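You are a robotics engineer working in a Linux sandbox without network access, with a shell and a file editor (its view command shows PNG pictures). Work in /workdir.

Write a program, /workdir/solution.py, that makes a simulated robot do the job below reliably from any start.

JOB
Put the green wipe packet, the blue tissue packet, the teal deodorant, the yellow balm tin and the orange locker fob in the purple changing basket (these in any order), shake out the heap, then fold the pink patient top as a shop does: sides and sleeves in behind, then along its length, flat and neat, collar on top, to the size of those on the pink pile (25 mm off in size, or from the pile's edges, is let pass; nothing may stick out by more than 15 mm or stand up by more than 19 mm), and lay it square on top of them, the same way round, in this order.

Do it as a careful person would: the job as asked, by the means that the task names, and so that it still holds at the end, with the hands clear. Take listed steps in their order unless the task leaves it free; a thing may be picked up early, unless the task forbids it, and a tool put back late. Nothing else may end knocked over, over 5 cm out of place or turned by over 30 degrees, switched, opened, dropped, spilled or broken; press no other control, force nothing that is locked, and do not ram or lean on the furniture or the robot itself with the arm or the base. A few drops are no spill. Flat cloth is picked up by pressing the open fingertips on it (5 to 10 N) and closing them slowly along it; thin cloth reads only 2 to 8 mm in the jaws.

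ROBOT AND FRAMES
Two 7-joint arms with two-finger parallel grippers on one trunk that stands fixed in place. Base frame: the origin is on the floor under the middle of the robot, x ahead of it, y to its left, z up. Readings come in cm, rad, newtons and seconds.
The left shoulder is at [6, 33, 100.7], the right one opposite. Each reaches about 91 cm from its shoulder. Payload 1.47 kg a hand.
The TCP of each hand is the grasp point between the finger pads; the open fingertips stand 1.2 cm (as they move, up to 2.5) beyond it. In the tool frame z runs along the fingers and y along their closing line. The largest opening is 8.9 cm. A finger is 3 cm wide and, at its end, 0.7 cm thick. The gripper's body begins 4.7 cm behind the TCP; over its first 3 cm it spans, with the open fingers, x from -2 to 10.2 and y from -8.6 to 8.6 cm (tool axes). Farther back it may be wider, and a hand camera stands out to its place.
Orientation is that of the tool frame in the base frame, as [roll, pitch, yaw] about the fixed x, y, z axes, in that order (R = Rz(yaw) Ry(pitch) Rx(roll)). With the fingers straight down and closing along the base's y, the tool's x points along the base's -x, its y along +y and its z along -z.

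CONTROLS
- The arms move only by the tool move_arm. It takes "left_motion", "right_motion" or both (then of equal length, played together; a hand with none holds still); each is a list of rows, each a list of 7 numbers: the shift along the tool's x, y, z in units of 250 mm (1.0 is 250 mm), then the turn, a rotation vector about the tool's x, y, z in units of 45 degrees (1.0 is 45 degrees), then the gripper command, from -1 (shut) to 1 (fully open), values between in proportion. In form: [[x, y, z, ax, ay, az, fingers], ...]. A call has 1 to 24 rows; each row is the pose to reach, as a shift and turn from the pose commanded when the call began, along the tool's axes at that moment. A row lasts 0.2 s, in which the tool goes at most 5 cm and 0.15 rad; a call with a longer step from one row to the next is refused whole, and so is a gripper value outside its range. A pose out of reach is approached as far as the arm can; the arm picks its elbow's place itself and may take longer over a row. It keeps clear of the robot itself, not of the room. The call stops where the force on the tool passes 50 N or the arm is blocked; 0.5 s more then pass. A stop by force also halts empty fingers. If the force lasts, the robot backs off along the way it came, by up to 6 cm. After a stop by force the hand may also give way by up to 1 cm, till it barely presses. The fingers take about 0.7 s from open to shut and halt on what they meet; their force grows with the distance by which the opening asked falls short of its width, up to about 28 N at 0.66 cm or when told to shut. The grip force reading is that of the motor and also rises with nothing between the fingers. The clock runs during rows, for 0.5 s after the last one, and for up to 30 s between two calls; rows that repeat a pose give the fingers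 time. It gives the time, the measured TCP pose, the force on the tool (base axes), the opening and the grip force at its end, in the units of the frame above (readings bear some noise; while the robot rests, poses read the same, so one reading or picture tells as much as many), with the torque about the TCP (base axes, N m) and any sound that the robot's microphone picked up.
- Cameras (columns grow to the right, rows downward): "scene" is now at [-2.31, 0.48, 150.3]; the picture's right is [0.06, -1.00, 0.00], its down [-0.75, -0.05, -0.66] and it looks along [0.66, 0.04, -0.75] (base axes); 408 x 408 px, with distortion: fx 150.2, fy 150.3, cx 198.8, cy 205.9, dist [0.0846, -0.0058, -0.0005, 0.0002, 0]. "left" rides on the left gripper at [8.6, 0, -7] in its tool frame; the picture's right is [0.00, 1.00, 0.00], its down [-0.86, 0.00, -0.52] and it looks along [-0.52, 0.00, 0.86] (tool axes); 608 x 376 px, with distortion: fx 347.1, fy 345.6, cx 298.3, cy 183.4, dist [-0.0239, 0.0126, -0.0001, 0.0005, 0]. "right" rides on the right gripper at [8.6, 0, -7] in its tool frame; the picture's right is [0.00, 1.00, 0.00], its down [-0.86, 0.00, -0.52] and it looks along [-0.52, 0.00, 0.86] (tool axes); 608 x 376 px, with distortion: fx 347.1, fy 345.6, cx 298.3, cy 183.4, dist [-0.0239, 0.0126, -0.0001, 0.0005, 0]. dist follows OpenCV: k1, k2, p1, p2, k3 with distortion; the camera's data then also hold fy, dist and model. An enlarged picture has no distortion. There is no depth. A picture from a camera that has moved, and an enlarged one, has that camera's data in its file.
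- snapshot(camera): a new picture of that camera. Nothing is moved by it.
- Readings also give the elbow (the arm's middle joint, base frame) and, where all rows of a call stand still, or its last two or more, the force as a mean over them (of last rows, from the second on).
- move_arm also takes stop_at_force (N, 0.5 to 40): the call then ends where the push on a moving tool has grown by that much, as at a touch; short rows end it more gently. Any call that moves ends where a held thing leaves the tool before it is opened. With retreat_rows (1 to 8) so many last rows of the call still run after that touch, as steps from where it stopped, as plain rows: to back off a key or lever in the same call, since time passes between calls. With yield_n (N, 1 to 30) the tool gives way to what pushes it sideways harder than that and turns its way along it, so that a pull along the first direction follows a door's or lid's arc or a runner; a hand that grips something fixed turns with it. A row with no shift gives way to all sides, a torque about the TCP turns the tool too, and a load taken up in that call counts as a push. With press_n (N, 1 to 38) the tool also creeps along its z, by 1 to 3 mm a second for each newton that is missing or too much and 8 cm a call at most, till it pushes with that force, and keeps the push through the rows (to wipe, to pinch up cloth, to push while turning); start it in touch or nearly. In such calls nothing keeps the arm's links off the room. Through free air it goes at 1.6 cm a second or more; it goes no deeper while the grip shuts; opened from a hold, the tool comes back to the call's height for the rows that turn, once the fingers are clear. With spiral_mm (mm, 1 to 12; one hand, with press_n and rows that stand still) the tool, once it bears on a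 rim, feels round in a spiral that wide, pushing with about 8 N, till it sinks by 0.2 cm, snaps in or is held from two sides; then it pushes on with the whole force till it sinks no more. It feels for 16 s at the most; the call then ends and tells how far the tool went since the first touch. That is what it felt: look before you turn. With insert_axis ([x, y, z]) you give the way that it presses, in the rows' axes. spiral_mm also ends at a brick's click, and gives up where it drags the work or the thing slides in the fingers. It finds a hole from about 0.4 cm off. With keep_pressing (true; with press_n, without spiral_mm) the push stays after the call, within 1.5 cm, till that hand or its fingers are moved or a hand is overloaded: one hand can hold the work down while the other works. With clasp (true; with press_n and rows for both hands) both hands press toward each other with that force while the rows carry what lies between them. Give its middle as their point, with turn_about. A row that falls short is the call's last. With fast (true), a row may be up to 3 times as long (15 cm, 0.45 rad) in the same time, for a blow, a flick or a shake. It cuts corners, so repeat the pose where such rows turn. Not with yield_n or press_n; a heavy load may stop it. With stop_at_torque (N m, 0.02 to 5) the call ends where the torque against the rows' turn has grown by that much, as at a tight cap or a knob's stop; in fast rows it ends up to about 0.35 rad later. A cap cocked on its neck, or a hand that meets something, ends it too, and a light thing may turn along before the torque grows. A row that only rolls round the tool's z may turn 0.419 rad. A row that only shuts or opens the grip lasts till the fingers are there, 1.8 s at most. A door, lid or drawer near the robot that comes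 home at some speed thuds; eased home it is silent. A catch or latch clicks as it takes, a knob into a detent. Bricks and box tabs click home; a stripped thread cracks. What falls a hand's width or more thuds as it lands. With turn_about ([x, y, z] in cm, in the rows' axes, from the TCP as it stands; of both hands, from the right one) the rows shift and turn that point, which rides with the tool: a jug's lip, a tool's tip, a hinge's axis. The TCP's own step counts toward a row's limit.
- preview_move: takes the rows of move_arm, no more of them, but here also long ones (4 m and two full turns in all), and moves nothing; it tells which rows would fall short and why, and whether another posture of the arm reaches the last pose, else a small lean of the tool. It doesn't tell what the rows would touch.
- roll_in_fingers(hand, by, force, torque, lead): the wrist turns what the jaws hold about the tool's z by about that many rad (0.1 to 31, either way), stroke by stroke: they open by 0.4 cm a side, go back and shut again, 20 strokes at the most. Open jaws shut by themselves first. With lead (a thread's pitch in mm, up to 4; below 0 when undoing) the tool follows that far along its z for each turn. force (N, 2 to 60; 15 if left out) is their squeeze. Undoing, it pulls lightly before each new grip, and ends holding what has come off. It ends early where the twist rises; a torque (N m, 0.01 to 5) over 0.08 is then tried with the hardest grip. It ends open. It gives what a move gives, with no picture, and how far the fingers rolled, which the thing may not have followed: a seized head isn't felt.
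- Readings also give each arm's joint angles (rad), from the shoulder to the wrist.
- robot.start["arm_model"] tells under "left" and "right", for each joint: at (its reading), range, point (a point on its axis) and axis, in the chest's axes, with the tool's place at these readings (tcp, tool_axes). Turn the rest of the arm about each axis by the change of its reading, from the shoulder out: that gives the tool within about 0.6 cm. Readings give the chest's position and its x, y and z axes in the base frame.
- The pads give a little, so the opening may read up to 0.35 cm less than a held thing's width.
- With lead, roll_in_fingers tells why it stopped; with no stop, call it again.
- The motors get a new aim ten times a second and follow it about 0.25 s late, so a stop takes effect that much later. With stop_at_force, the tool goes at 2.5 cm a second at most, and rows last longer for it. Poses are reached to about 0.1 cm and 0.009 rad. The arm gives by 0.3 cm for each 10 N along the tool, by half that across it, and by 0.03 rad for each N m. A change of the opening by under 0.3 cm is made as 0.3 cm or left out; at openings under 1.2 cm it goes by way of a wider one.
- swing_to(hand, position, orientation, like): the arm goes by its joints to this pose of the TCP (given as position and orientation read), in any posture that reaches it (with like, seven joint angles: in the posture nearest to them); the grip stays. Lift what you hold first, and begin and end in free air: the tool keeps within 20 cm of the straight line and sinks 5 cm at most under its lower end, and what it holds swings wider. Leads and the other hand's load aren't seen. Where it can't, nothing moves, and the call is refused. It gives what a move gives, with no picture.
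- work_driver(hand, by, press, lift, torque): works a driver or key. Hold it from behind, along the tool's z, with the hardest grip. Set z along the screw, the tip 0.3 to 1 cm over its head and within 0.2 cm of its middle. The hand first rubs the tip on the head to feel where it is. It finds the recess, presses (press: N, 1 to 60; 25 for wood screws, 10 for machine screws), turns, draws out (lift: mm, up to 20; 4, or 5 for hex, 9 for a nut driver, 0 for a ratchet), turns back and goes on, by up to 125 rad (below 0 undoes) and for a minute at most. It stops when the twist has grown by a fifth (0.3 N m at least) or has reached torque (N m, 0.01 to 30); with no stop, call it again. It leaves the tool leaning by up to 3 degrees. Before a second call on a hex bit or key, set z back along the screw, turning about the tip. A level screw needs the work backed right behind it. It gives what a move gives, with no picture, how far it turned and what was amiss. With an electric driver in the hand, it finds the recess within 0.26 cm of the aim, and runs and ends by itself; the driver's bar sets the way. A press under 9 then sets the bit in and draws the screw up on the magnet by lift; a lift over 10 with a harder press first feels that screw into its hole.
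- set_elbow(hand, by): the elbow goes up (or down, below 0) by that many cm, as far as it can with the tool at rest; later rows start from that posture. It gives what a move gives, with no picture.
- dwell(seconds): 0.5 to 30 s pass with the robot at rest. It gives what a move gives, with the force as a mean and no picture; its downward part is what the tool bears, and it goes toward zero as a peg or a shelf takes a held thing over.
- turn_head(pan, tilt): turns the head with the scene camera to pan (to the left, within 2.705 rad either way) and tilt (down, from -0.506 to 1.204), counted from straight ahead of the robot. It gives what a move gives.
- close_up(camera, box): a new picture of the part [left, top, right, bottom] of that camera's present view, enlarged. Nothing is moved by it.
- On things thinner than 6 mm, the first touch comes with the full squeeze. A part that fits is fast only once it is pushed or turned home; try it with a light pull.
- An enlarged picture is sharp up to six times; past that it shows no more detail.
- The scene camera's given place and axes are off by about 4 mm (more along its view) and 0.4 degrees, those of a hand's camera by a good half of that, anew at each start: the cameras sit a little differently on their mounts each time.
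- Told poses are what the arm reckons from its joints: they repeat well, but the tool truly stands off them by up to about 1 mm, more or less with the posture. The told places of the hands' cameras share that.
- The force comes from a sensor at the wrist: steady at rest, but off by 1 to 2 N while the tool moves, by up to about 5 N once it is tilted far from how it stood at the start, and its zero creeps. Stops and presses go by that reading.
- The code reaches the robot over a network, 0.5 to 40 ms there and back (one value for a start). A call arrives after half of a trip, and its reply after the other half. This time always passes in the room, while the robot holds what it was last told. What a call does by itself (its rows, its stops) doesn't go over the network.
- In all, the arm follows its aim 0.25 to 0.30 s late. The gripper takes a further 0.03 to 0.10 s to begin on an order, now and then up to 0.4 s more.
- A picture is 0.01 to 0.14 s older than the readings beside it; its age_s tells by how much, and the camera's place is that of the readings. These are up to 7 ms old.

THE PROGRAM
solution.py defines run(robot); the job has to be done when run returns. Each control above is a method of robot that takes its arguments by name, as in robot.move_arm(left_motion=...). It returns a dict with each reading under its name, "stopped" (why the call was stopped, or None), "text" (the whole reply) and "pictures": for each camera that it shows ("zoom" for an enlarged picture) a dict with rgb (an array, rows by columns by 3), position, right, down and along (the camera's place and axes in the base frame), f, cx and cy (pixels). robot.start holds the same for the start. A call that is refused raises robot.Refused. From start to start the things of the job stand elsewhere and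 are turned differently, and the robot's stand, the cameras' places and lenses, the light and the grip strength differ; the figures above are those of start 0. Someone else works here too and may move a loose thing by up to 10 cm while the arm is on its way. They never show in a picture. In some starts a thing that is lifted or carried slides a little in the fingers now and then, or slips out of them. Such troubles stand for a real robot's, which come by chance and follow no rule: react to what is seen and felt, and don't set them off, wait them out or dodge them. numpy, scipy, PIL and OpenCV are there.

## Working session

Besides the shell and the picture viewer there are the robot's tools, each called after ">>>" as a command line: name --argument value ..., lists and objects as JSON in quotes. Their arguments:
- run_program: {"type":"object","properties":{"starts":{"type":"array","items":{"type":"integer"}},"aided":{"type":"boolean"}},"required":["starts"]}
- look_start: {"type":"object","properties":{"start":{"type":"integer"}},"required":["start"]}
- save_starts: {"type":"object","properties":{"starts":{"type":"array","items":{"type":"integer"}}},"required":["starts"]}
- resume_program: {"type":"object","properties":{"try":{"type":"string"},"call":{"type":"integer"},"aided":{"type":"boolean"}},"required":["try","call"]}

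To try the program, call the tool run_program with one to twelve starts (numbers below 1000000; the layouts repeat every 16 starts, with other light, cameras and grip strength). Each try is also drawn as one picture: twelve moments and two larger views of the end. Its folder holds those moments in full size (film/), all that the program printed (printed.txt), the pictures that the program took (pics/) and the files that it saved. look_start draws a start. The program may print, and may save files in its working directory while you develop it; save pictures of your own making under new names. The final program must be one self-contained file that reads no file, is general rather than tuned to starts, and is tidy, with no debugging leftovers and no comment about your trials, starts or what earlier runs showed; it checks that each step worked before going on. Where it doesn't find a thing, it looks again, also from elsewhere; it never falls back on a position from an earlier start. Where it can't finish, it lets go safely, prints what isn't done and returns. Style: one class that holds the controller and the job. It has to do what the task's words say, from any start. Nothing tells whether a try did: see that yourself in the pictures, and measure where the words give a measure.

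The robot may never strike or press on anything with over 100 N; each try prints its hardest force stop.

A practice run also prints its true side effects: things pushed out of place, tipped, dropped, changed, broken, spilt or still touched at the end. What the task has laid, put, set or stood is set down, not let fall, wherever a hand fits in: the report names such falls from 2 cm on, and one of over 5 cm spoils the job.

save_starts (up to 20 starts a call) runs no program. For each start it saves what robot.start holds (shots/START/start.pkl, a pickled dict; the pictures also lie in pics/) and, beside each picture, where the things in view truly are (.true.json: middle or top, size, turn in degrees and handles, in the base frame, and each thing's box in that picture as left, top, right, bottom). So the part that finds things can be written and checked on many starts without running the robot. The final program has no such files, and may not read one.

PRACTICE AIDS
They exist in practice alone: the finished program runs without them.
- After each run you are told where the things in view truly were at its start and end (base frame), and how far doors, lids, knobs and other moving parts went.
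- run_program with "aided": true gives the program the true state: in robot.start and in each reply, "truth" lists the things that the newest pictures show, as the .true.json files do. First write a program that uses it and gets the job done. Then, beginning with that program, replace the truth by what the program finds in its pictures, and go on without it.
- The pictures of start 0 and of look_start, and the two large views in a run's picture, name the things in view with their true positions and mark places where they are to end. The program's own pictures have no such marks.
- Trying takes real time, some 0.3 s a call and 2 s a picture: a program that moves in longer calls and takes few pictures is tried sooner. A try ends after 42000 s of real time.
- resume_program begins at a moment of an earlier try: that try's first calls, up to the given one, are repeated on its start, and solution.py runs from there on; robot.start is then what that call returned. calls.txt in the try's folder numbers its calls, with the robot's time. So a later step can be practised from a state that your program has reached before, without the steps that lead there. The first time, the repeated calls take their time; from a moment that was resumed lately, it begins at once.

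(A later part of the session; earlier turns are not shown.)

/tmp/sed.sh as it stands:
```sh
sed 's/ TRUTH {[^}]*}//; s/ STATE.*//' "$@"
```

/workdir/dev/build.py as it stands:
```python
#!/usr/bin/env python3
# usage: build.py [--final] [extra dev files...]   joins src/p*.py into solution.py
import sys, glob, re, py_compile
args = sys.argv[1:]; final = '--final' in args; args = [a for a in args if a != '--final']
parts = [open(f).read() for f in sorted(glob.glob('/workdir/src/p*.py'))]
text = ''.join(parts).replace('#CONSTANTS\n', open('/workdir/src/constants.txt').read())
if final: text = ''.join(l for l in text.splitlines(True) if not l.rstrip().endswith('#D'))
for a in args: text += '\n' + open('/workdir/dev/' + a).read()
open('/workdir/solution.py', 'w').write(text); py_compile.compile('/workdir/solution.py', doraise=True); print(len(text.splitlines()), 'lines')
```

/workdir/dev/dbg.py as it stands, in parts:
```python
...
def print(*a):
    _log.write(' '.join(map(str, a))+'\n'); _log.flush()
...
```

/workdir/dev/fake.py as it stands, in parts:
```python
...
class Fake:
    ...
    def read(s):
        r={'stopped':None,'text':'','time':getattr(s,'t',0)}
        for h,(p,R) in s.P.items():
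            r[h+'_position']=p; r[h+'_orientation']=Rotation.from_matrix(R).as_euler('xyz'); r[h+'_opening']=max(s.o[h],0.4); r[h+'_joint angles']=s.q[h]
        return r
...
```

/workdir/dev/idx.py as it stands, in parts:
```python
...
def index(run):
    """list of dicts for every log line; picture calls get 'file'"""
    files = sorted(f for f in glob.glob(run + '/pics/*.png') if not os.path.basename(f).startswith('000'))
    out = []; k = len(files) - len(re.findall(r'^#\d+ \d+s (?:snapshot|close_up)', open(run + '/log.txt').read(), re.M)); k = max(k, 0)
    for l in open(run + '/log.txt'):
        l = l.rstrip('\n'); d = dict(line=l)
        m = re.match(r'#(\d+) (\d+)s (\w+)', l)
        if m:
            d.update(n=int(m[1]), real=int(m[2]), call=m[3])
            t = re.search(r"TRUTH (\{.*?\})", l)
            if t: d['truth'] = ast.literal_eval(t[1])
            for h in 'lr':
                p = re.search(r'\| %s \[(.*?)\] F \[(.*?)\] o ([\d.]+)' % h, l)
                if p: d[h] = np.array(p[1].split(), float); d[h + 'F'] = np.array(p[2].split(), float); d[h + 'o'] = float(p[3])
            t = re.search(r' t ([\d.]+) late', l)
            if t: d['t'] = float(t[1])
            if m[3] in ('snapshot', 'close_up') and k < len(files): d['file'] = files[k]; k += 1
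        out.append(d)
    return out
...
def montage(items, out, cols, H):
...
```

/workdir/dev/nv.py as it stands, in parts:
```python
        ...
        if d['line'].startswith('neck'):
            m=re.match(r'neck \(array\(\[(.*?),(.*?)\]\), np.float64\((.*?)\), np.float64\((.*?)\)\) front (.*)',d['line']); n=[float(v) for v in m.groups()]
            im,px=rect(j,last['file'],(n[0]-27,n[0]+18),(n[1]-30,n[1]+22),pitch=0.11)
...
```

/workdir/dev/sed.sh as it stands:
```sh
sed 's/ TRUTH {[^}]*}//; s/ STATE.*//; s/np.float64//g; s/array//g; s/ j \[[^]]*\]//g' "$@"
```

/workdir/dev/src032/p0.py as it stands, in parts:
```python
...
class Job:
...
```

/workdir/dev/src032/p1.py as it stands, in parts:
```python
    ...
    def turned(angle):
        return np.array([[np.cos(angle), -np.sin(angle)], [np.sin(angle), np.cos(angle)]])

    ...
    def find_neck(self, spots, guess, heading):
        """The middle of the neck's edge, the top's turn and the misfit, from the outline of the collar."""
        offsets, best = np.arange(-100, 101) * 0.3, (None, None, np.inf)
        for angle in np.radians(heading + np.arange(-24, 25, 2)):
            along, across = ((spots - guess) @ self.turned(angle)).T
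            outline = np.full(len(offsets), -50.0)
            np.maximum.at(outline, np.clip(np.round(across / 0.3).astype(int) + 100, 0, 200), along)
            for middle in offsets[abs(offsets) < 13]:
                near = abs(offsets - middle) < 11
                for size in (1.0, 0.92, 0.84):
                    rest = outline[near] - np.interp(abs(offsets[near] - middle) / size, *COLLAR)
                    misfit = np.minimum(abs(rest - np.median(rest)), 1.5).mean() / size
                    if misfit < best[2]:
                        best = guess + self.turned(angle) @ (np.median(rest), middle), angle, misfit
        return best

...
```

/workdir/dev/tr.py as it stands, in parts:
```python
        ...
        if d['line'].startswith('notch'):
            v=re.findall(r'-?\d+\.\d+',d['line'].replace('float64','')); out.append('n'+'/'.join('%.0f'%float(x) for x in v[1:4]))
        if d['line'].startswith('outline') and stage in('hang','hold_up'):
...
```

```bash
cd /workdir; for r in runs/029* runs/032*; do echo -n "${r: -3} "; sh dev/sed.sh $r/log.txt | awk '/^== /{st=$2} /^pinch/ && (st=="take_side"||st=="turn_over"||st=="take_crease"){s=$0; gsub(/\(\[[^]]*\], /,"",s); gsub(/[{}'"'"')]|pinch|eft|ight/,"",s); printf "%s%s | ", substr(st,6,1), s}'; echo; done; sh dev/sed.sh runs/032_start713/log.txt | awk '/== lay_out/{k++} k==2' | cut -c1-200 | head -62; cat dev/hang.py dev/sk.py | head -60
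```

```text
512 s r: 0.39 | s l: 0.48 | c l: 0.73, r: 0.73 | 
513 s r: 0.43 | s l: 0.36 | c l: 0.69, r: 0.63 | 
515 s r: 0.65 | s l: 0.36 | c l: 0.79, r: 0.65 | 
516 s r: 0.56 | s l: 0.33 | c l: 0.72, r: 0.68 | 
517 s r: 0.52 | s l: 0.4 | o l: 0.44, r: 0.12 | o r: 0.32 | 
519 s r: 0.44 | s l: 0.48 | o l: 0.37, r: 0.52 | c l: 0.78, r: 0.67 | 
520 s r: 0.68 | s l: 0.46 | c l: 0.72, r: 0.65 | 
522 s r: 0.4 | s l: 0.48 | c l: 0.68, r: 0.73 | 
523 s r: 0.63 | s l: 0.51 | c l: 0.72, r: 0.69 | 
524 s r: 0.43 | s l: 0.61 | c l: 0.79, r: 0.72 | 
525 s r: 0.72 | s l: 0.35 | c l: 0.67, r: 0.84 | 
526 s r: 0.48 | s l: 0.44 | o l: 0.48, r: 0.48 | c l: 0.76, r: 0.68 | 
705 s r: 0.38 | s l: 0.38 | o l: 0.35, r: 0.51 | c l: 0.7, r: 0.7 | 
706 s r: 0.56 | s l: 0.64 | c l: 0.73, r: 0.64 | 
708 
709 s r: 0.23 | s r: 0.43 | s l: 0.35 | c l: 0.74, r: 0.74 | 
710 
711 s r: 0.36 | s l: 0.52 | o l: 0.4, r: 0.36 | c l: 0.72, r: 0.88 | 
713 s r: 0.68 | s l: 0.4 | c l: 0.71, r: 0.71 | s r: 0.65 | s l: 0.47 | 
715 s r: 0.35 | s l: 0.38 | c l: 0.73, r: 0.66 | 
716 s r: 0.78 | s l: 0.37 | c l: 0.47, r: 0.68 | 
717 s r: 0.39 | s l: 0.48 | c l: 0.76, r: 0.64 | s r: 0.44 | s l: 0.39 | c l: 0.81, r: 0.64 | 
718 s r: 0.48 | s l: 0.0 | s l: 0.48 | o l: 0.53, r: 0.48 | c l: 0.21, r: 0.32 | c l: 7.52 | c l: 7.52 | 
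719 s r: 0.68 | s l: 0.6 | c l: 0.64, r: 0.72 | 
== lay_out after call 312 t 598.3
#313 10659s move_arm t 599.7 late 0.1 | l [ 62.2  30.  144.8] F [-0.2 -1.3 -0.9] o 0.56 | r [ 62.2  -9.1 144.9] F [-1.   0.6  0.1] o 0.4 
#314 10715s move_arm t 603.2 late 0.4 | l [62.7 30.3 91.7] F [-0.5 -2.4 -1.1] o 0.56 | r [62.8 -9.2 91.7] F [-0.4  2.7 -0.1] o 0.4 
#315 10749s move_arm t 605.1 late 0.2 | l [52.8 24.6 81.3] F [-0.1 -2.5  0.1] o 0.56 | r [ 52.8 -14.8  81.4] F [-0.3  3.2  0.6] o 0.4 
#316 10750s close_up
laid out 110.7999999999998 2589.28 [(35.96), (43.12), (43.76), (48.04), (55.160000000000004), (56.0), (30.04)]
== take_side after call 316 t 605.1
#317 10780s move_arm t 607.0 late 0.6 | l [52.8 20.7 79.3] F [-0.2 -0.2  0.2] o 0.4 | r [ 50.6 -15.8  90. ] F [-0.7  0.3  0.3] o 4.0 
#318 10800s move_arm t 608.1 late 0.0 | r [53.7 -4.3 95.4] F [-0.6  0.5  0.6] o 8.87 
#319 10801s snapshot
bare 0.0
#320 10832s move_arm t 610.1 late 0.1 | r [50.8 -4.8 76.7] F [-0.7  0.6  0.7] o 6.01 
#321 10896s move_arm t 613.6 late 1.2 | r [51.  -4.8 76.9] F [-0.1  0.3  6.6] o 0.65 
#322 10912s move_arm t 614.5 late 0.2 | r [50.8 -4.9 77.9] F [-0.3  0.8  0.5] o 0.65 
pinch {'right': ([51.0, -4.6, 74.0], 0.65)}
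#323 10975s move_arm t 618.0 late 0.8 | l [29.8 29.7 79.5] F [-0.3 -0.4  0. ] o 0.4 | r [27.9  4.2 84. ] F [-0.2  0.6  0.2] o 0.65 
#324 11009s move_arm t 620.3 late 0.2 | l [ 46.   40.2 103.5] F [-0.8 -0.6  0.1] o 4.0 
#325 11049s move_arm t 623.2 late 0.8 | l [ 74.2  15.3 101.2] F [-0.3 -0.7 -0.2] o 8.87 
#326 11050s snapshot
neck (([87.6, 14.2]), (0.03490658503988659), (0.09567848758340414)) front 0.8917574
#327 11088s move_arm t 625.7 late 0.6 | l [82.   2.  76.7] F [ 0.  -0.5  1.9] o 6.01 
#328 11233s move_arm t 634.1 late 6.1 | l [82.1  2.  76.9] F [-0.7 -0.1  7. ] o 0.71 
#329 11267s move_arm t 636.1 late 1.3 | l [82.   1.9 77.7] F [-0.6 -0.5  0.1] o 0.47 
pinch {'left': ([83.1, 1.5, 74.0], 0.47)}
== turn_side after call 329 t 636.1
#330 11349s move_arm t 641.0 late 0.2 | l [ 71.   27.  125.7] F [-0.5 -1.  -0.9] o 0.4 | r [ 70.7 -29.1 125.8] F [-0.4  0.4  0.1] o 0.59 
#331 11359s move_arm t 641.7 late 0.0 | l [ 71.   27.8 125.6] F [-0.6 -1.2 -0.7] o 0.4 | r [ 70.7 -29.9 125.7] F [-0.3  0.6 -0.1] o 0.59 
stretch 57.9 0.2
#332 11370s move_arm t 642.4 late -0.0 | l [ 71.   28.7 125.7] F [-0.8 -1.6 -0.6] o 0.4 | r [ 70.7 -30.6 125.7] F [-0.3  0.8 -0.1] o 0.59 
stretch 59.5 0.5
#333 11384s move_arm t 643.1 late 0.0 | l [ 71.1  29.3 125.6] F [-0.2 -2.9 -1.1] o 0.4 | r [ 70.7 -31.4 125.8] F [-0.3  2.1 -0.2] o 0.59 
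stretch 61.1 1.8
#334 11442s move_arm t 646.4 late 0.2 | l [ 71.   29.4 125.6] F [-0.4 -2.5 -0.9] o 0.4 | r [ 70.7 -31.4 125.7] F [-0.2  2.2  0.3] o 0.59 
== fold_sides after call 334 t 646.4
#335 11539s move_arm t 651.7 late 0.0 | l [65.6 24.6 86.6] F [-0.2 -3.1  0.3] o 0.4 | r [ 66.2 -36.4  89.3] F [-0.4  2.3  0.2] o 0.59 
#336 11565s move_arm t 652.9 late 0.1 | l [72.1 24.7 78.6] F [-0.5 -2.8  0.4] o 0.4 | r [ 73.3 -36.5  82.9] F [-0.8  2.9  1.1] o 0.59 
#337 11566s close_up
lacks [(0.8396075476076419), (0.9763161454278304)]
#338 11590s move_arm t 653.8 late 0.2 | l [72.  23.9 77.7] F [-0.2 -1.   0.9] o 0.4 | r [ 73.2 -35.8  82.1] F [-0.3  0.4  1.1] o 0.59 
#339 11628s move_arm t 657.8 late 0.5 | l [ 52.1  47.  103.8] F [-0.3 -0.7  0.1] o 6.01 | r [ 51.8 -32.9 103.7] F [-0.2  0.1  0.4] o 6.01 
== find_crease after call 339 t 657.8
#340 11629s swing_to t 659.3 late 1.0 | r [ 52.  -32.9 104. ] F [-0.4  0.3  0.5] o 6.01 
#341 11631s move_arm t 662.2 late 0.8 | l [ 63.4  12.9 109.4] F [-0.1 -0.4 -0.1] o 8.87 
#342 11632s snapshot
neck (([ 98.8, -13.6]), (1.9547687622336491), (0.5727326247308374)) front 0.0
Mishap: the collar is not where it should be.
== take_heap after call 342 t 662.2
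#343 11636s move_arm t 666.9 late 1.4 | l [ 42.3  57.8 107.9] F [-0.3 -0.6  0. ] o 8.87 | r [ 42. -52. 108.] F [-0.4  0.1  0.5] o 8.87 
#344 11636s close_up
heap [64.3  5.2] 1084.48
#345 11636s close_up
tip left [64.3  5.2] [51.5 17.7]
#346 11647s move_arm t 669.9 late 0.1 | l [53.3 17.2 77.2] F [-1.1 -1.3  6.7] o 6.11 
#347 11857s move_arm t 678.2 late 6.0 | l [53.4 17.1 77.5] F [ 0.2 -2.4  6.8] o 0.78 
#348 11895s move_arm t 679.5 late 0.6 | l [53.2 17.4 78.6] F [-0.1 -1.2 -0.1] o 0.31 
pinch {'left': ([52.6, 17.7, 74.0], 0.31)}
== hang after call 348 t 679.5
#349 11947s move_arm t 681.8 late -0.0 | l [ 70.1   0.4 109.4] F [-0.4 -0.9 -1. ] o 0.31 
#350 11996s move_arm t 685.0 late 0.9 | l [ 63.4   0.1 148.2] F [-0.4 -0.5 -1.5] o 0.31 | r [ 41.9 -52.  108. ] F [ 0.  -0.2  0.4] o 8.87 
#351 12054s move_arm t 688.9 late 0.8 | l [ 63.2   0.1 148.4] F [-0.3 -0.8 -1.5] o 0.31 
#352 12054s close_up
outline ('left',) 70.4 [ 0  0  0 60 60 59 60 57 36 30  0  0  0]
import sys; ARGS=sys.argv[1:]; __name__='x'
exec(open('/workdir/dev/necks.py').read())
items=[]
for RUN in sorted(glob.glob(f'/workdir/runs/{ARGS[0]}*')):
    idx=index(RUN)
    for stage,nth in (('take_crease',0),('lay_on_pile',0),('lay_on_pile',1)):
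        ii=[i for i,d in enumerate(idx) if d['line'].startswith('== '+stage)]
        if not ii: continue
        fs=[e for e in idx[ii[0]:] if 'file' in e]
        items.append((fs[nth]['file'],RUN[-3:]+' '+stage))
montage(items[:18] if ARGS[1]=='0' else items[18:],'/tmp/m.png',6,300)
import sys; ARGS=sys.argv[1:]; __name__='x'
exec(open('/workdir/dev/necks.py').read())
items=[]
for run in sorted(sum([glob.glob(f'/workdir/runs/{a}*') for a in ARGS],[])):
    try: j,idx=jobfor(run)
    except Exception as e: continue
    L=R=T=F=None; stage=''; pin=[]
    for i,d in enumerate(idx):
        L=d.get('l',L); R=d.get('r',R); T=d.get('truth',T)
        if d['line'].startswith('== '): 
            stage=d['line'].split()[1]
            if stage in('take_side','turn_over'): pin=[]
        if d['line'].startswith('pinch'): pin+=re.findall(r"'(l|r)\w+': \(\[.*?\], ([\d.]+)\)",d['line'])
        if 'file' in d: F=d
        if d['line'].startswith('outline') and stage in('turn_side','turn_over') and T:
            tips={h:np.array(p)+2.5*j.tool(j.bearing(h,p),45)[:,2] for h,p in(('left',L),('right',R))}
            j.tip=lambda h:tips[h]; j.zoom=lambda p:pic(j,F['file']); P=print; print=lambda *a:None
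            ys,dp=j.hanging('left','right'); print=P
            H=sorted(T['own_corners'][:2],key=lambda q:-q[2])
            print(run[-3:],stage,pin,'span',round(j.span(),1),'edge',[round(ys[dp>k].min()-tips['right'][1],1) for k in(5,15,22,26)],'truth',[(round(q[1]-tips['right'][1],1),round(tips['right'][2]-q[2],1)) for q in H])
            items.append((F['file'],run[-3:]+' '+stage))
montage(items,'/tmp/m.png',6,300)
```

```bash
cd /workdir/dev; python3 - <<'EOF'
from idx import *
idx=index('/workdir/runs/032_start713')
montage([(d['file'],str(d['n'])) for d in idx if 'file' in d and d['n'] in (316,326,337,342,344,186)],'/tmp/m.png',3,400)
EOF
```

```text
(no output)
```

View /tmp/m.png

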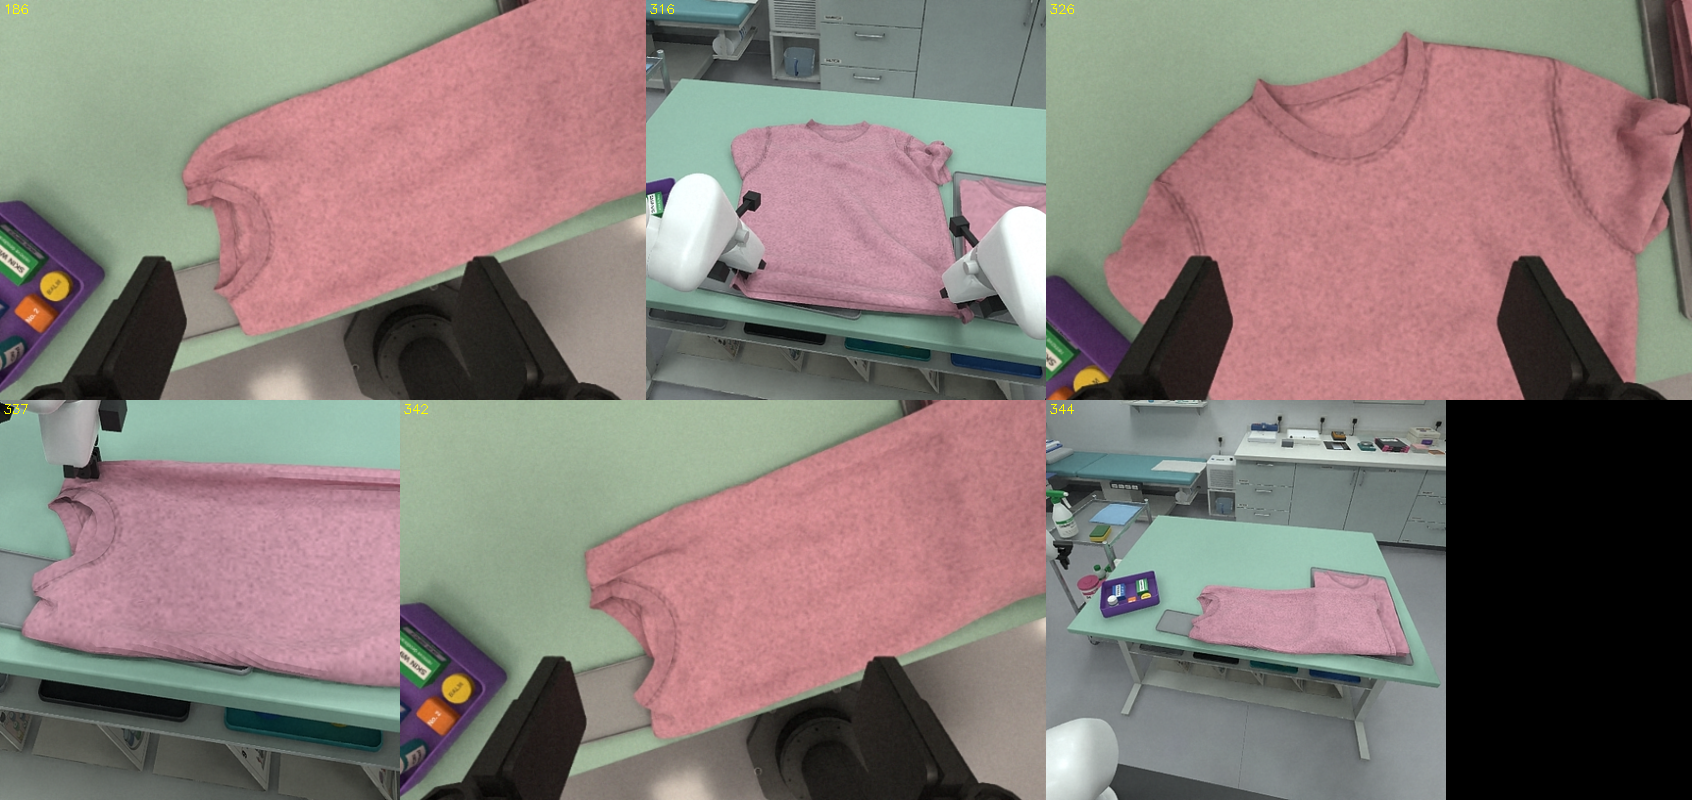

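```bash
cd /workdir; python3 - <<'EOF'
s=open('src/p1.py').read()
s=s.replace("(None, None, np.inf)","(guess, np.radians(heading), np.inf)")
s=s.replace("                    if misfit < best[2]:\n","                    if misfit < best[2] and np.median(rest) > -25:\n")
open('src/p1.py','w').write(s)
EOF
python3 dev/build.py dbg.py views.py x4.py; cd dev; cat necks.py | head -40; cat off.py; python3 - <<'EOF'
from idx import *
it=[]
for s in (716,719,706):
    idx=index('/workdir/runs/032_start%d'%s); i0=[i for i,d in enumerate(idx) if d['line'].startswith('== lay_out')][0]; i1=[i for i,d in enumerate(idx) if d['line'].startswith('== verdict')][0]
    fs=[(d['file'],'%d #%d'%(s,d['n'])) for d in idx[i0:i1] if 'file' in d]; print(len(fs))
    montage(fs,'/tmp/m%d.png'%s,4,330)
EOF
```

```text
1154 lines
exec(open('/workdir/dev/off.py').read())
from idx import *
import builtins
def state(idx):
    for d in idx:
        if 'STATE' in d['line']: return ast.literal_eval(d['line'].split('STATE ')[1])
def jobfor(run):
    idx=index(run); j=job(); S=state(idx); j.pile=(np.array(S['pile'][0]),S['pile'][1]); j.basket=(np.array(S['basket'][0]),S['basket'][1])
    j.head_error=Rotation.from_rotvec(S['head']).as_matrix(); seen=set()
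    for d in idx:
        if 'file' in d:
            cam='left' if 'left' in d['file'] else 'right' if 'right' in d['file'] else 'scene'
            if cam not in seen: seen.add(cam); pic(j,d['file'])
            if len(seen)==3: break
    return j,idx
def rect(j,f,xs,ys,z=74.6,pitch=0.1):
    p=pic(j,f); g=j.level_grid(xs,ys,z,pitch); im=cv2.remap(cv2.imread(f),j.project(p,g).astype(np.float32),None,cv2.INTER_LINEAR)
    return np.ascontiguousarray(im[::-1,::-1]), lambda q:(int((ys[1]-q[1])/pitch),int((xs[1]-q[0])/pitch))
def cases(runs,stage,cam,nth=0):
    for run in runs:
        j,idx=jobfor(run)
        for i,d in enumerate(idx):
            if d['line'].startswith('== '+stage):
                got=[]; truth=None
                for e in idx[i+1:]:
                    if e['line'].startswith('=='): break
                    truth=e.get('truth',truth)
                    if 'file' in e and cam in os.path.basename(e['file']): got.append((e,truth))
                if len(got)>nth: yield run,j,got[nth][0],got[nth][1]
if __name__=='__main__':
    ims=[]
    for run,j,d,T in cases(sorted(glob.glob('/workdir/runs/020_start*')),'take_side','left'):
        n=T['neck']; im,px=rect(j,d['file'],(n[0]-30,n[0]+10),(n[1]-30,n[1]+30),pitch=0.1)
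        cv2.circle(im,px(n),3,(0,0,255),-1)
        for c in T['own_corners'][2:]: cv2.circle(im,px(c),3,(255,0,0),-1)
        h=T['own_corners']; cv2.putText(im,f"{run[-3:]} #{d['n']} {'front' if h[0][1]>h[1][1] else 'back'} {n}",(3,13),0,0.45,(0,255,255),1); ims.append(im)
    while len(ims)%3: ims.append(ims[0]*0)
    cv2.imwrite('/tmp/m.png',np.vstack([np.hstack(ims[i:i+3]) for i in range(0,len(ims),3)]))
import sys, importlib.util, subprocess, json, glob, os, re, ast, pickle
sys.path.insert(0,'/workdir/dev')
from util import *
np.set_printoptions(precision=2,suppress=True,linewidth=220)
parts=''.join(open(f).read() for f in sorted(glob.glob('/workdir/src/p*.py'))).replace('#CONSTANTS\n', open('/workdir/src/constants.txt').read())
exec(compile(parts,'job','exec'))
def job():
    j=Job.__new__(Job); j.table_tint={}; j.head_error=np.eye(3); return j
def pic(j,f):
    cam='left' if 'left' in f else 'right' if 'right' in f else 'scene'
    return j.develop(loadpic(f),cam)
def layout(s):
    T={}
    for f in glob.glob(f'/workdir/shots/{s%16}/pics/*.true.json'):
        for t in json.load(open(f))['things']: T.setdefault(t['name'],t)
    return T
13
15
13
```

View /tmp/m716.png

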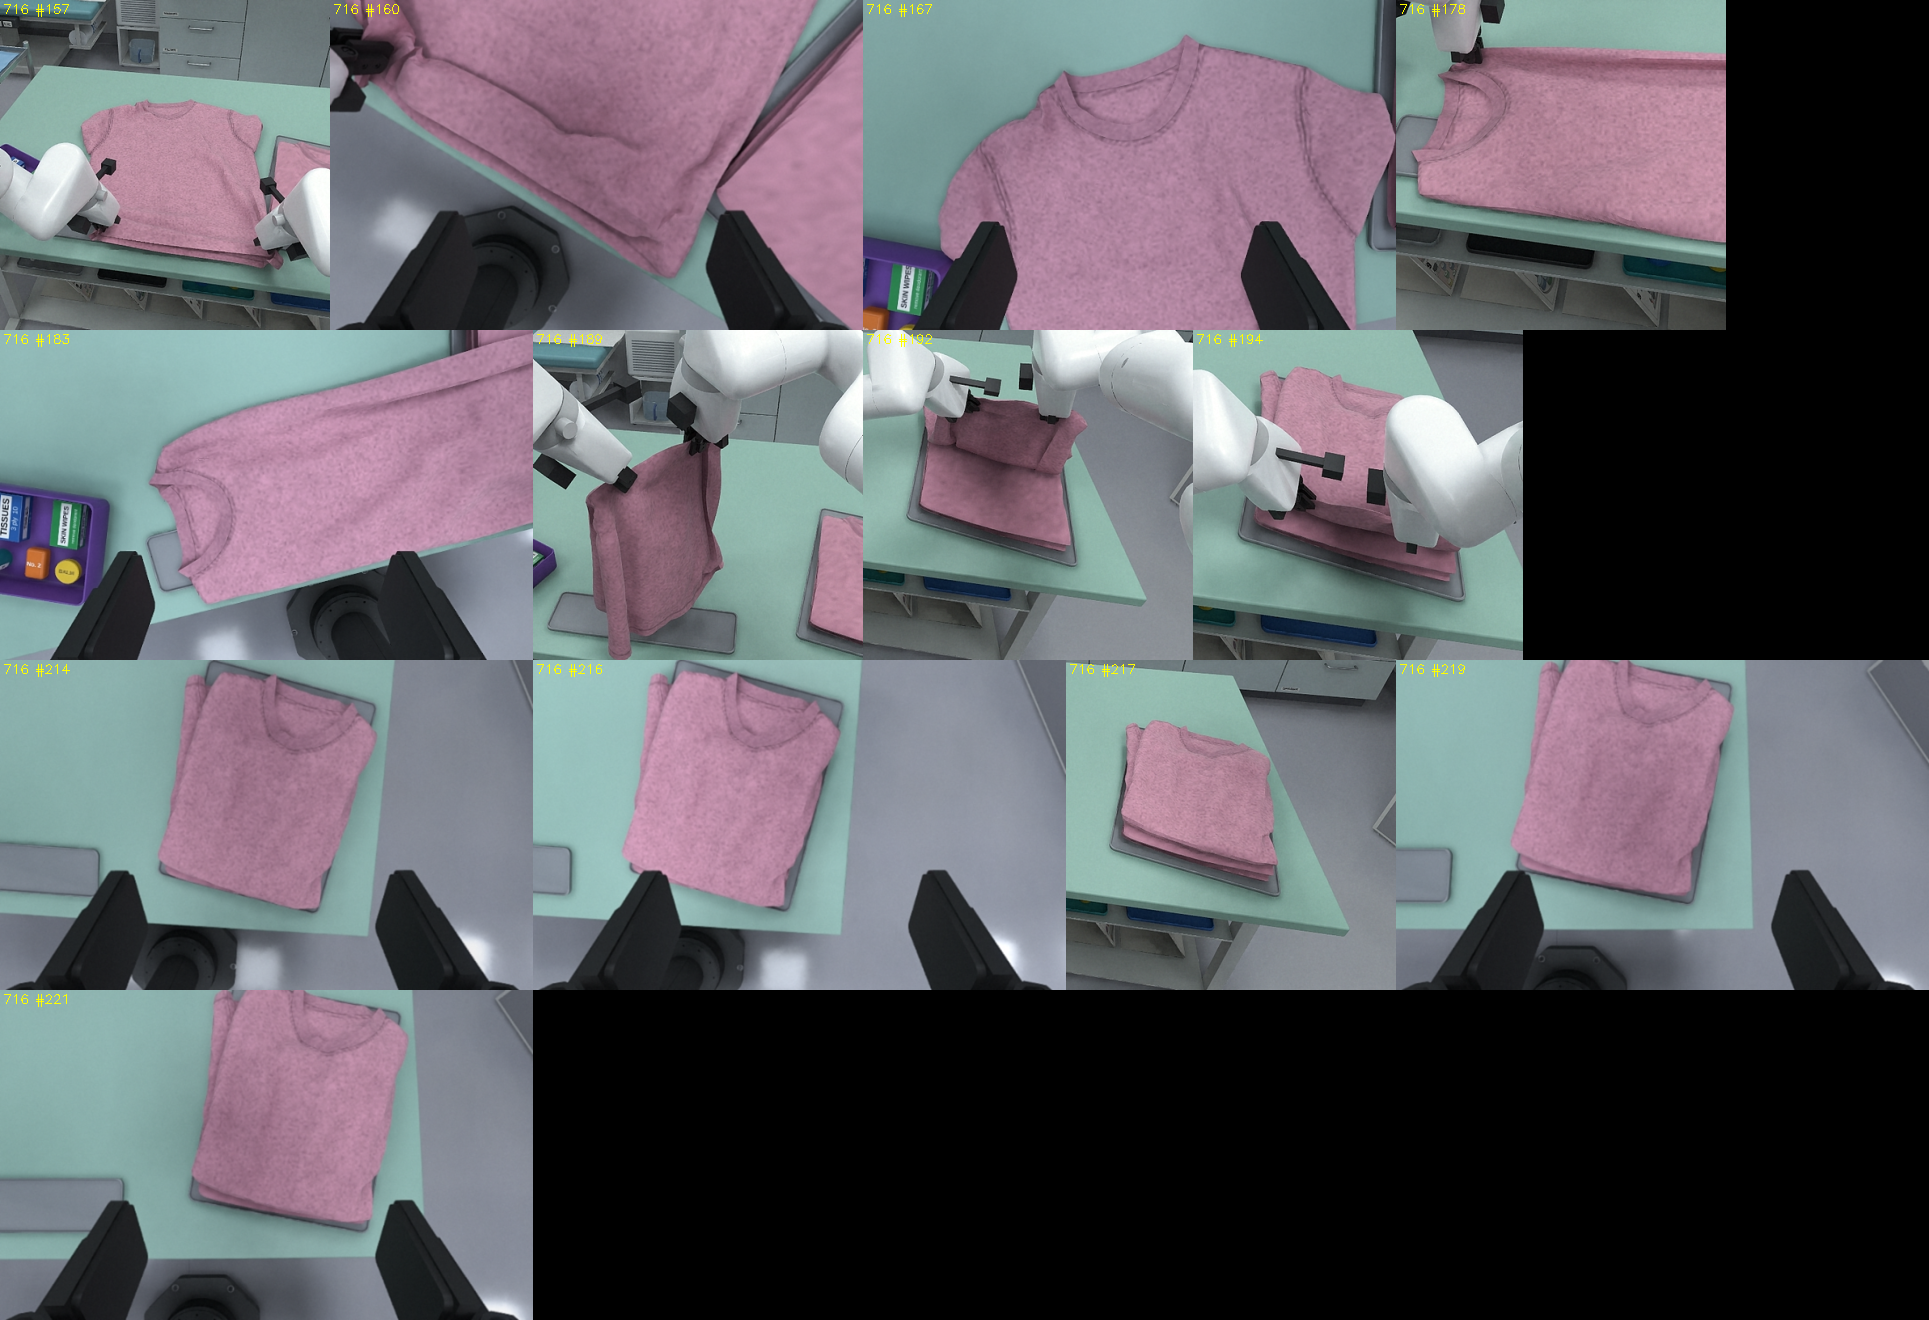

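View /tmp/m719.png

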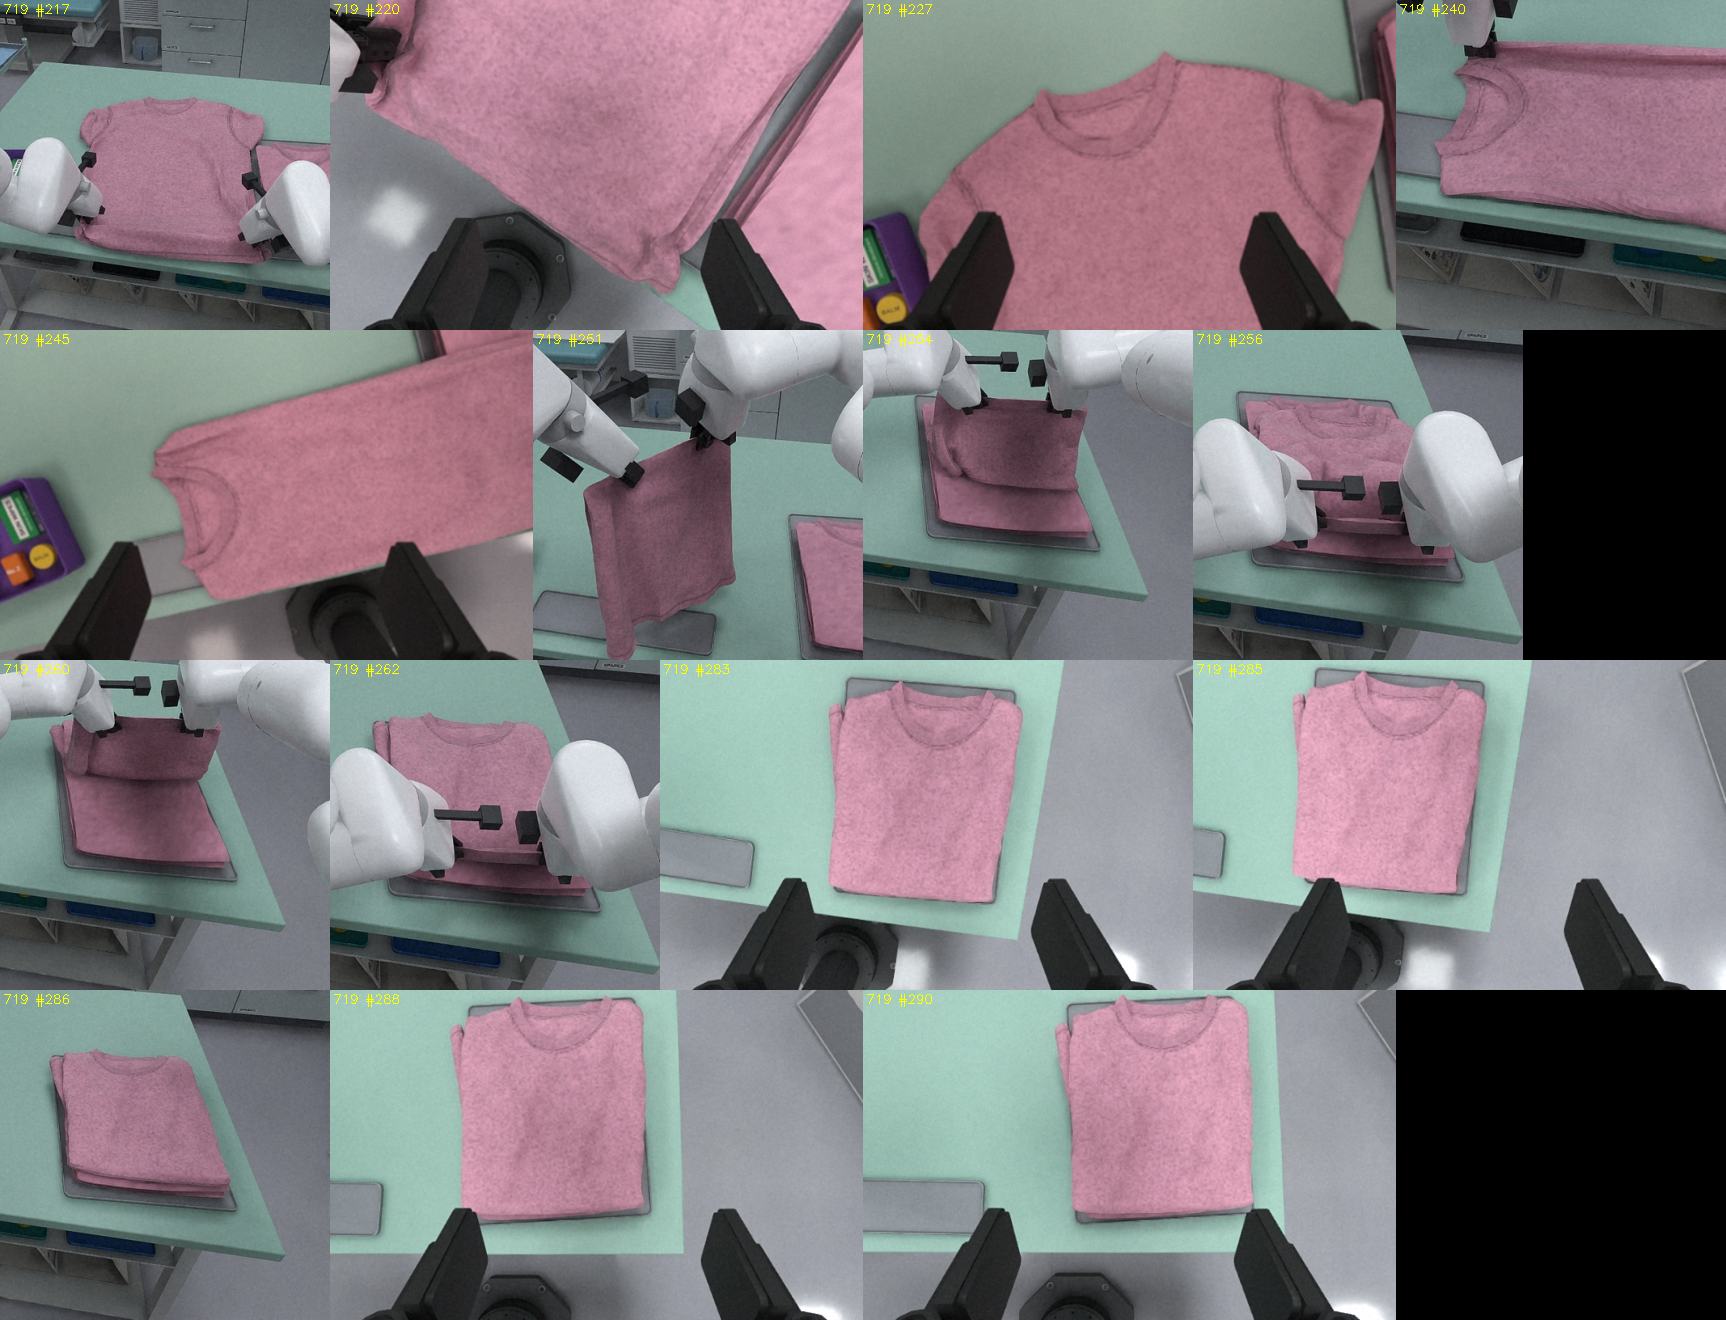

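```bash
cd /workdir/dev; cat > wd.py <<'EOF'
import sys; ARGS=sys.argv[1:]; __name__='x'
exec(open('/workdir/dev/necks.py').read())
np.set_printoptions(precision=1,suppress=True,linewidth=250)
for run in sorted(glob.glob('/workdir/runs/029*')+glob.glob('/workdir/runs/032*')):
    idx=index(run); L=R=T=None; stage=''; o=''
    for d in idx:
        L=d.get('l',L); R=d.get('r',R); T=d.get('truth',T); l=d['line'].replace('np.float64','')
        if l.startswith('== '):
            stage=l.split()[1]
            if 'STATE' in l: S=ast.literal_eval(l.split('STATE ')[1])
            if stage=='take_side': o=''; first=True
            if stage=='turn_over': o+=' TO'
        if l.startswith('bare'): o+=' bare %.1f'%float(l.split()[1])
        if l.startswith('pinch') and stage=='take_side' and first:
            first=False; H=np.array(sorted(T['own_corners'][:2],key=lambda q:q[1])); p=np.array(ast.literal_eval(l[6:])['right'][0])
            o+=' Hr-p %s Hl-p %s'%((H[0]-p)[:2],(H[1]-p)[:2])
        if l.startswith('lacks'): Rf=R.copy(); Lf=L.copy(); lk=np.array(re.findall(r'-?\d+\.\d+',l),float)
        if l.startswith('strip'):
            a=[np.array(x.split(),float) for x in re.findall(r'\[(.*?)\]',l)]; y=float(l.split()[1]); H=np.array(sorted(T['own_corners'][:2],key=lambda q:q[0]))
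            o+='\n     lacks %s near %s far %s Rx %.1f span %.1f Hn %s Hf %s'%(lk,a[0][[0,-1]],a[1][[0,-1]],Rf[0],Lf[1]-Rf[1],H[0][:2]-(a[0][0],y),H[1][:2]-(a[0][0],y))
        if l.startswith('stack'):
            c,t=np.array(S['pile'][0]),S['pile'][1]; f=lambda q:(np.array(q[:2])-c)@Job.turned(t)
            H=sorted([f(q) for q in T['own_corners'][:2]],key=lambda q:-q[1])
            print(run[-3:],o,'\n     ',l[:42],'Hl',H[0],'Hr',H[1],'neck',f(T['neck']))
EOF
python3 wd.py
```

```text
512  Hr-p [-1.7 -5.4] Hl-p [-1.2 28. ]
     lacks [0.3 0.4] near [50.  50.6] far [77.2 77.4] Rx 73.4 span 61.0 Hn [ 11.3 -30.2] Hf [ 17.1 -28.5] 
      stack [-18.6 -15.8  79.3] [18.2 14.8 79.3] Hl [14.   5.3] Hr [ 13.3 -11.1] neck [16.4 -1. ]
513  Hr-p [-0.5 -3.8] Hl-p [ 0.2 25.9]
     lacks [1.  1.2] near [51.2 50. ] far [77.  77.6] Rx 73.2 span 58.0 Hn [  8.6 -27. ] Hf [ 17.3 -25.8] 
      stack [-18.4 -14.6  79.3] [17.8 14.6 79.3] Hl [13.6  4.7] Hr [13.3 -7. ] neck [17.1  1.4]
515  Hr-p [-3.1 -8.8] Hl-p [ 0.3 25.2]
     lacks [1.  1.2] near [50.8 49.8] far [76.4 76.8] Rx 73.3 span 60.5 Hn [ 10.  -29.6] Hf [ 16.4 -30.3] 
      stack [-17.6 -16.4  79.3] [20.  15.2 79.3] Hl [14.4  6.9] Hr [13.8 -7.4] neck [18.6 -2.9]
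516  Hr-p [-0.3 -4.5] Hl-p [ 0.9 25.2]
     lacks [0.7 0.5] near [51.4 52. ] far [77.4 77.8] Rx 73.6 span 62.3 Hn [ 14.1 -28.4] Hf [ 18.6 -28.7] 
      stack [-17.4 -15.2  79.3] [19.4 15.6 79.3] Hl [14.6  5.8] Hr [13.9 -5.9] neck [18.5  1.4]
519  Hr-p [-3.4 -9.8] Hl-p [ 0.2 26.6] TO
     lacks [1.2 1.4] near [51.4 50.8] far [77.8 77. ] Rx 75.3 span 60.2 Hn [ 15.9 -28.5] Hf [ 18.5 -33.1] 
      stack [-18.2 -16.2  79.3] [18.6 14.  79.3] Hl [14.6  4.9] Hr [ 15.  -15.3] neck [16.5 -2. ]
520  Hr-p [-3.7 -4.7] Hl-p [ 1.  28.3]
     lacks [0.9 1.6] near [53.4 51. ] far [80.1 77.8] Rx 76.5 span 60.7 Hn [  9.5 -29.2] Hf [ 20.4 -31.1] 
      stack [-18.4 -15.6  79.3] [19.  14.6 79.3] Hl [13.1  7.8] Hr [13.3 -9.6] neck [16.6 -3.2]
522  Hr-p [-3.9 -8.4] Hl-p [-1.8 26.8]
     lacks [0.4 0.4] near [51.4 51.2] far [77.4 77.2] Rx 73.5 span 62.2 Hn [ 10.4 -30.9] Hf [ 16.9 -31.1] 
      stack [-17.8 -15.   79.3] [18.  15.8 79.3] Hl [16.1  7.8] Hr [14.7 -5.6] neck [16.2  0.5]
523  Hr-p [ 0.  -7.6] Hl-p [-0.6 29.6]
     lacks [1.2 1. ] near [51.6 50.2] far [77.2 76.4] Rx 73.4 span 63.0 Hn [ 10.2 -30.9] Hf [ 16.5 -30.1] 
      stack [-17.6 -15.   79.3] [18.4 14.2 79.3] Hl [15.   5.2] Hr [15.6 -6.7] neck [16.3 -2.3]
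524  Hr-p [-4.6 -5.3] Hl-p [-3.3 28.8]
     lacks [0.5 0.9] near [52.2 52.8] far [81. 80.] Rx 75.8 span 59.6 Hn [ 14.2 -26.8] Hf [ 20.5 -32.3] 
      stack [-17.4 -15.2  79.3] [19.4 15.  79.3] Hl [11.3  3.3] Hr [ 15.  -13.2] neck [16.6  0.9]
525  Hr-p [ 1.2 -6.7] Hl-p [-0.4 29.1]
     lacks [ 1. -0.] near [49.6 50.6] far [77.4 77.4] Rx 73.3 span 57.1 Hn [  7.1 -29.9] Hf [ 18.5 -22.4] 
      stack [-18.6 -17.4  79.3] [18.  16.  79.3] Hl [14.5 14.3] Hr [  7.8 -17.8] neck [16.3 -0.8]
526  Hr-p [-3.1 -9.9] Hl-p [-0.1 25.8] TO
     lacks [0.7 0.9] near [50.6 50.8] far [77.6 77.6] Rx 74.9 span 62.5 Hn [ 14.6 -28.6] Hf [ 18.9 -33.1] 
      stack [-17.6 -16.2  79.3] [19.  16.4 79.3] Hl [15.5  8.4] Hr [ 15.  -11.6] neck [16.8 -1.6]
705  bare 0.0 Hr-p [-4.5 -9. ] Hl-p [-1.2 26.1] TO
     lacks [1.6 1.5] near [50.  49.8] far [75.8 74.6] Rx 73.4 span 59.4 Hn [ 19.  -27.6] Hf [ 19.2 -33.3] 
      stack [-17.8 -15.2] [18.6 14.8] 0.8878289 Hl [14.7  3.2] Hr [15.2 -6.7] neck [16.4 -1.6]
706  bare 0.6 Hr-p [-2.6 -8.3] Hl-p [ 0.1 24.9]
     lacks [1.6 1. ] near [50.  49.6] far [75.  74.6] Rx 73.3 span 60.0 Hn [ 12.8 -29.8] Hf [ 17.8 -29.7] 
      stack [-19.2 -15.4] [17.6 13.6] 0.85505724 Hl [12.5  3.8] Hr [ 11.7 -10.5] neck [16.2 -2.7]
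709  bare 1.5 Hr-p [ -3.9 -10.2] Hl-p [-1.3 25.1]
     lacks [ 0.6 -0. ] near [48.8 48.2] far [75.6 75. ] Rx 73.2 span 59.1 Hn [  6.5 -32. ] Hf [ 16.3 -31.3] 
      stack [-17.8 -16. ] [18.4 14. ] 0.8601647 Hl [15.7  9. ] Hr [14.8 -7.2] neck [17.  -2.3]
711  bare 0.0 Hr-p [ -3.7 -10.4] Hl-p [-0.7 27.1] TO
     lacks [1.2 1.4] near [51.2 50.4] far [76.6 75.6] Rx 75.5 span 59.3 Hn [ 18.3 -26.8] Hf [ 20.2 -33.4] 
      stack [-17.6 -16. ] [19.4 14.4] 0.6875636 Hl [13.7  2.1] Hr [ 15.  -13.9] neck [17.7 -2.2]
713  bare 1.0 Hr-p [-3.5 -4.9] Hl-p [-0.5 28. ]
     lacks [1.3 1.4] near [50.2 49.6] far [76.4 75. ] Rx 73.5 span 58.6 Hn [ 13.6 -28.5] Hf [ 19.2 -29.5] 
      stack [-18.6 -15.6] [19.2 14. ] 0.69122285 Hl [12.8  6.4] Hr [10.1 -7.9] neck [18.3 -2.2]
715  bare 0.4 Hr-p [-3.9 -9.5] Hl-p [ 0.9 27.9]
     lacks [1.3 1. ] near [50.6 50. ] far [75.  75.1] Rx 73.3 span 61.4 Hn [ 12. -30.] Hf [ 17.1 -32. ] 
      stack [-17.4 -14.8] [18.2 13.8] 0.8602748 Hl [15.4  5.7] Hr [14.8 -5.4] neck [16.3 -1.7]
716  bare 0.0 Hr-p [ -2.9 -10. ] Hl-p [ 0.4 24.6]
     lacks [0.8 0.2] near [49.8 49.4] far [75.6 74.6] Rx 73.3 span 60.7 Hn [  4.7 -32.3] Hf [ 15.8 -30. ] 
      stack [-17.6 -15.6] [19.  16.4] 0.64798373 Hl [15.7 14.5] Hr [13.5 -7.1] neck [17.4 -4.1]
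717  bare 0.0 Hr-p [-4.  -9.3] Hl-p [-3.4 26.5]
     lacks [0.6 0.7] near [49.6 50. ] far [75.6 74.4] Rx 73.4 span 61.8 Hn [ 12.4 -29.9] Hf [ 17.4 -32. ] 
      stack [-17.6 -14.8] [18.6 13.8] 0.9027046 Hl [14.5  7. ] Hr [14.5 -9. ] neck [17.4 -0.4]
717  bare 0.0 Hr-p [-3.  -9.2] Hl-p [ 0.  28.4]
     lacks [1.6 0.2] near [49.2 50. ] far [76.  75.6] Rx 73.4 span 62.0 Hn [  6.5 -30.9] Hf [ 18.7 -30.8] 
      stack [-18.  -15.2] [18.8 15.2] 0.8599715 Hl [14. 12.] Hr [ 14.2 -10.4] neck [17.3 -1.5]
719  bare 0.0 Hr-p [ -1.9 -11.5] Hl-p [-0.4 24.7]
     lacks [0.8 0.7] near [51.4 49.2] far [76.2 75.4] Rx 73.4 span 60.8 Hn [  2.1 -31.7] Hf [ 13.1 -29.1] 
      stack [-17.6 -15.8] [18.4 15.6] 0.81050074 Hl [14.6 14.3] Hr [14.2 -3.9] neck [17.1 -2.7]
```

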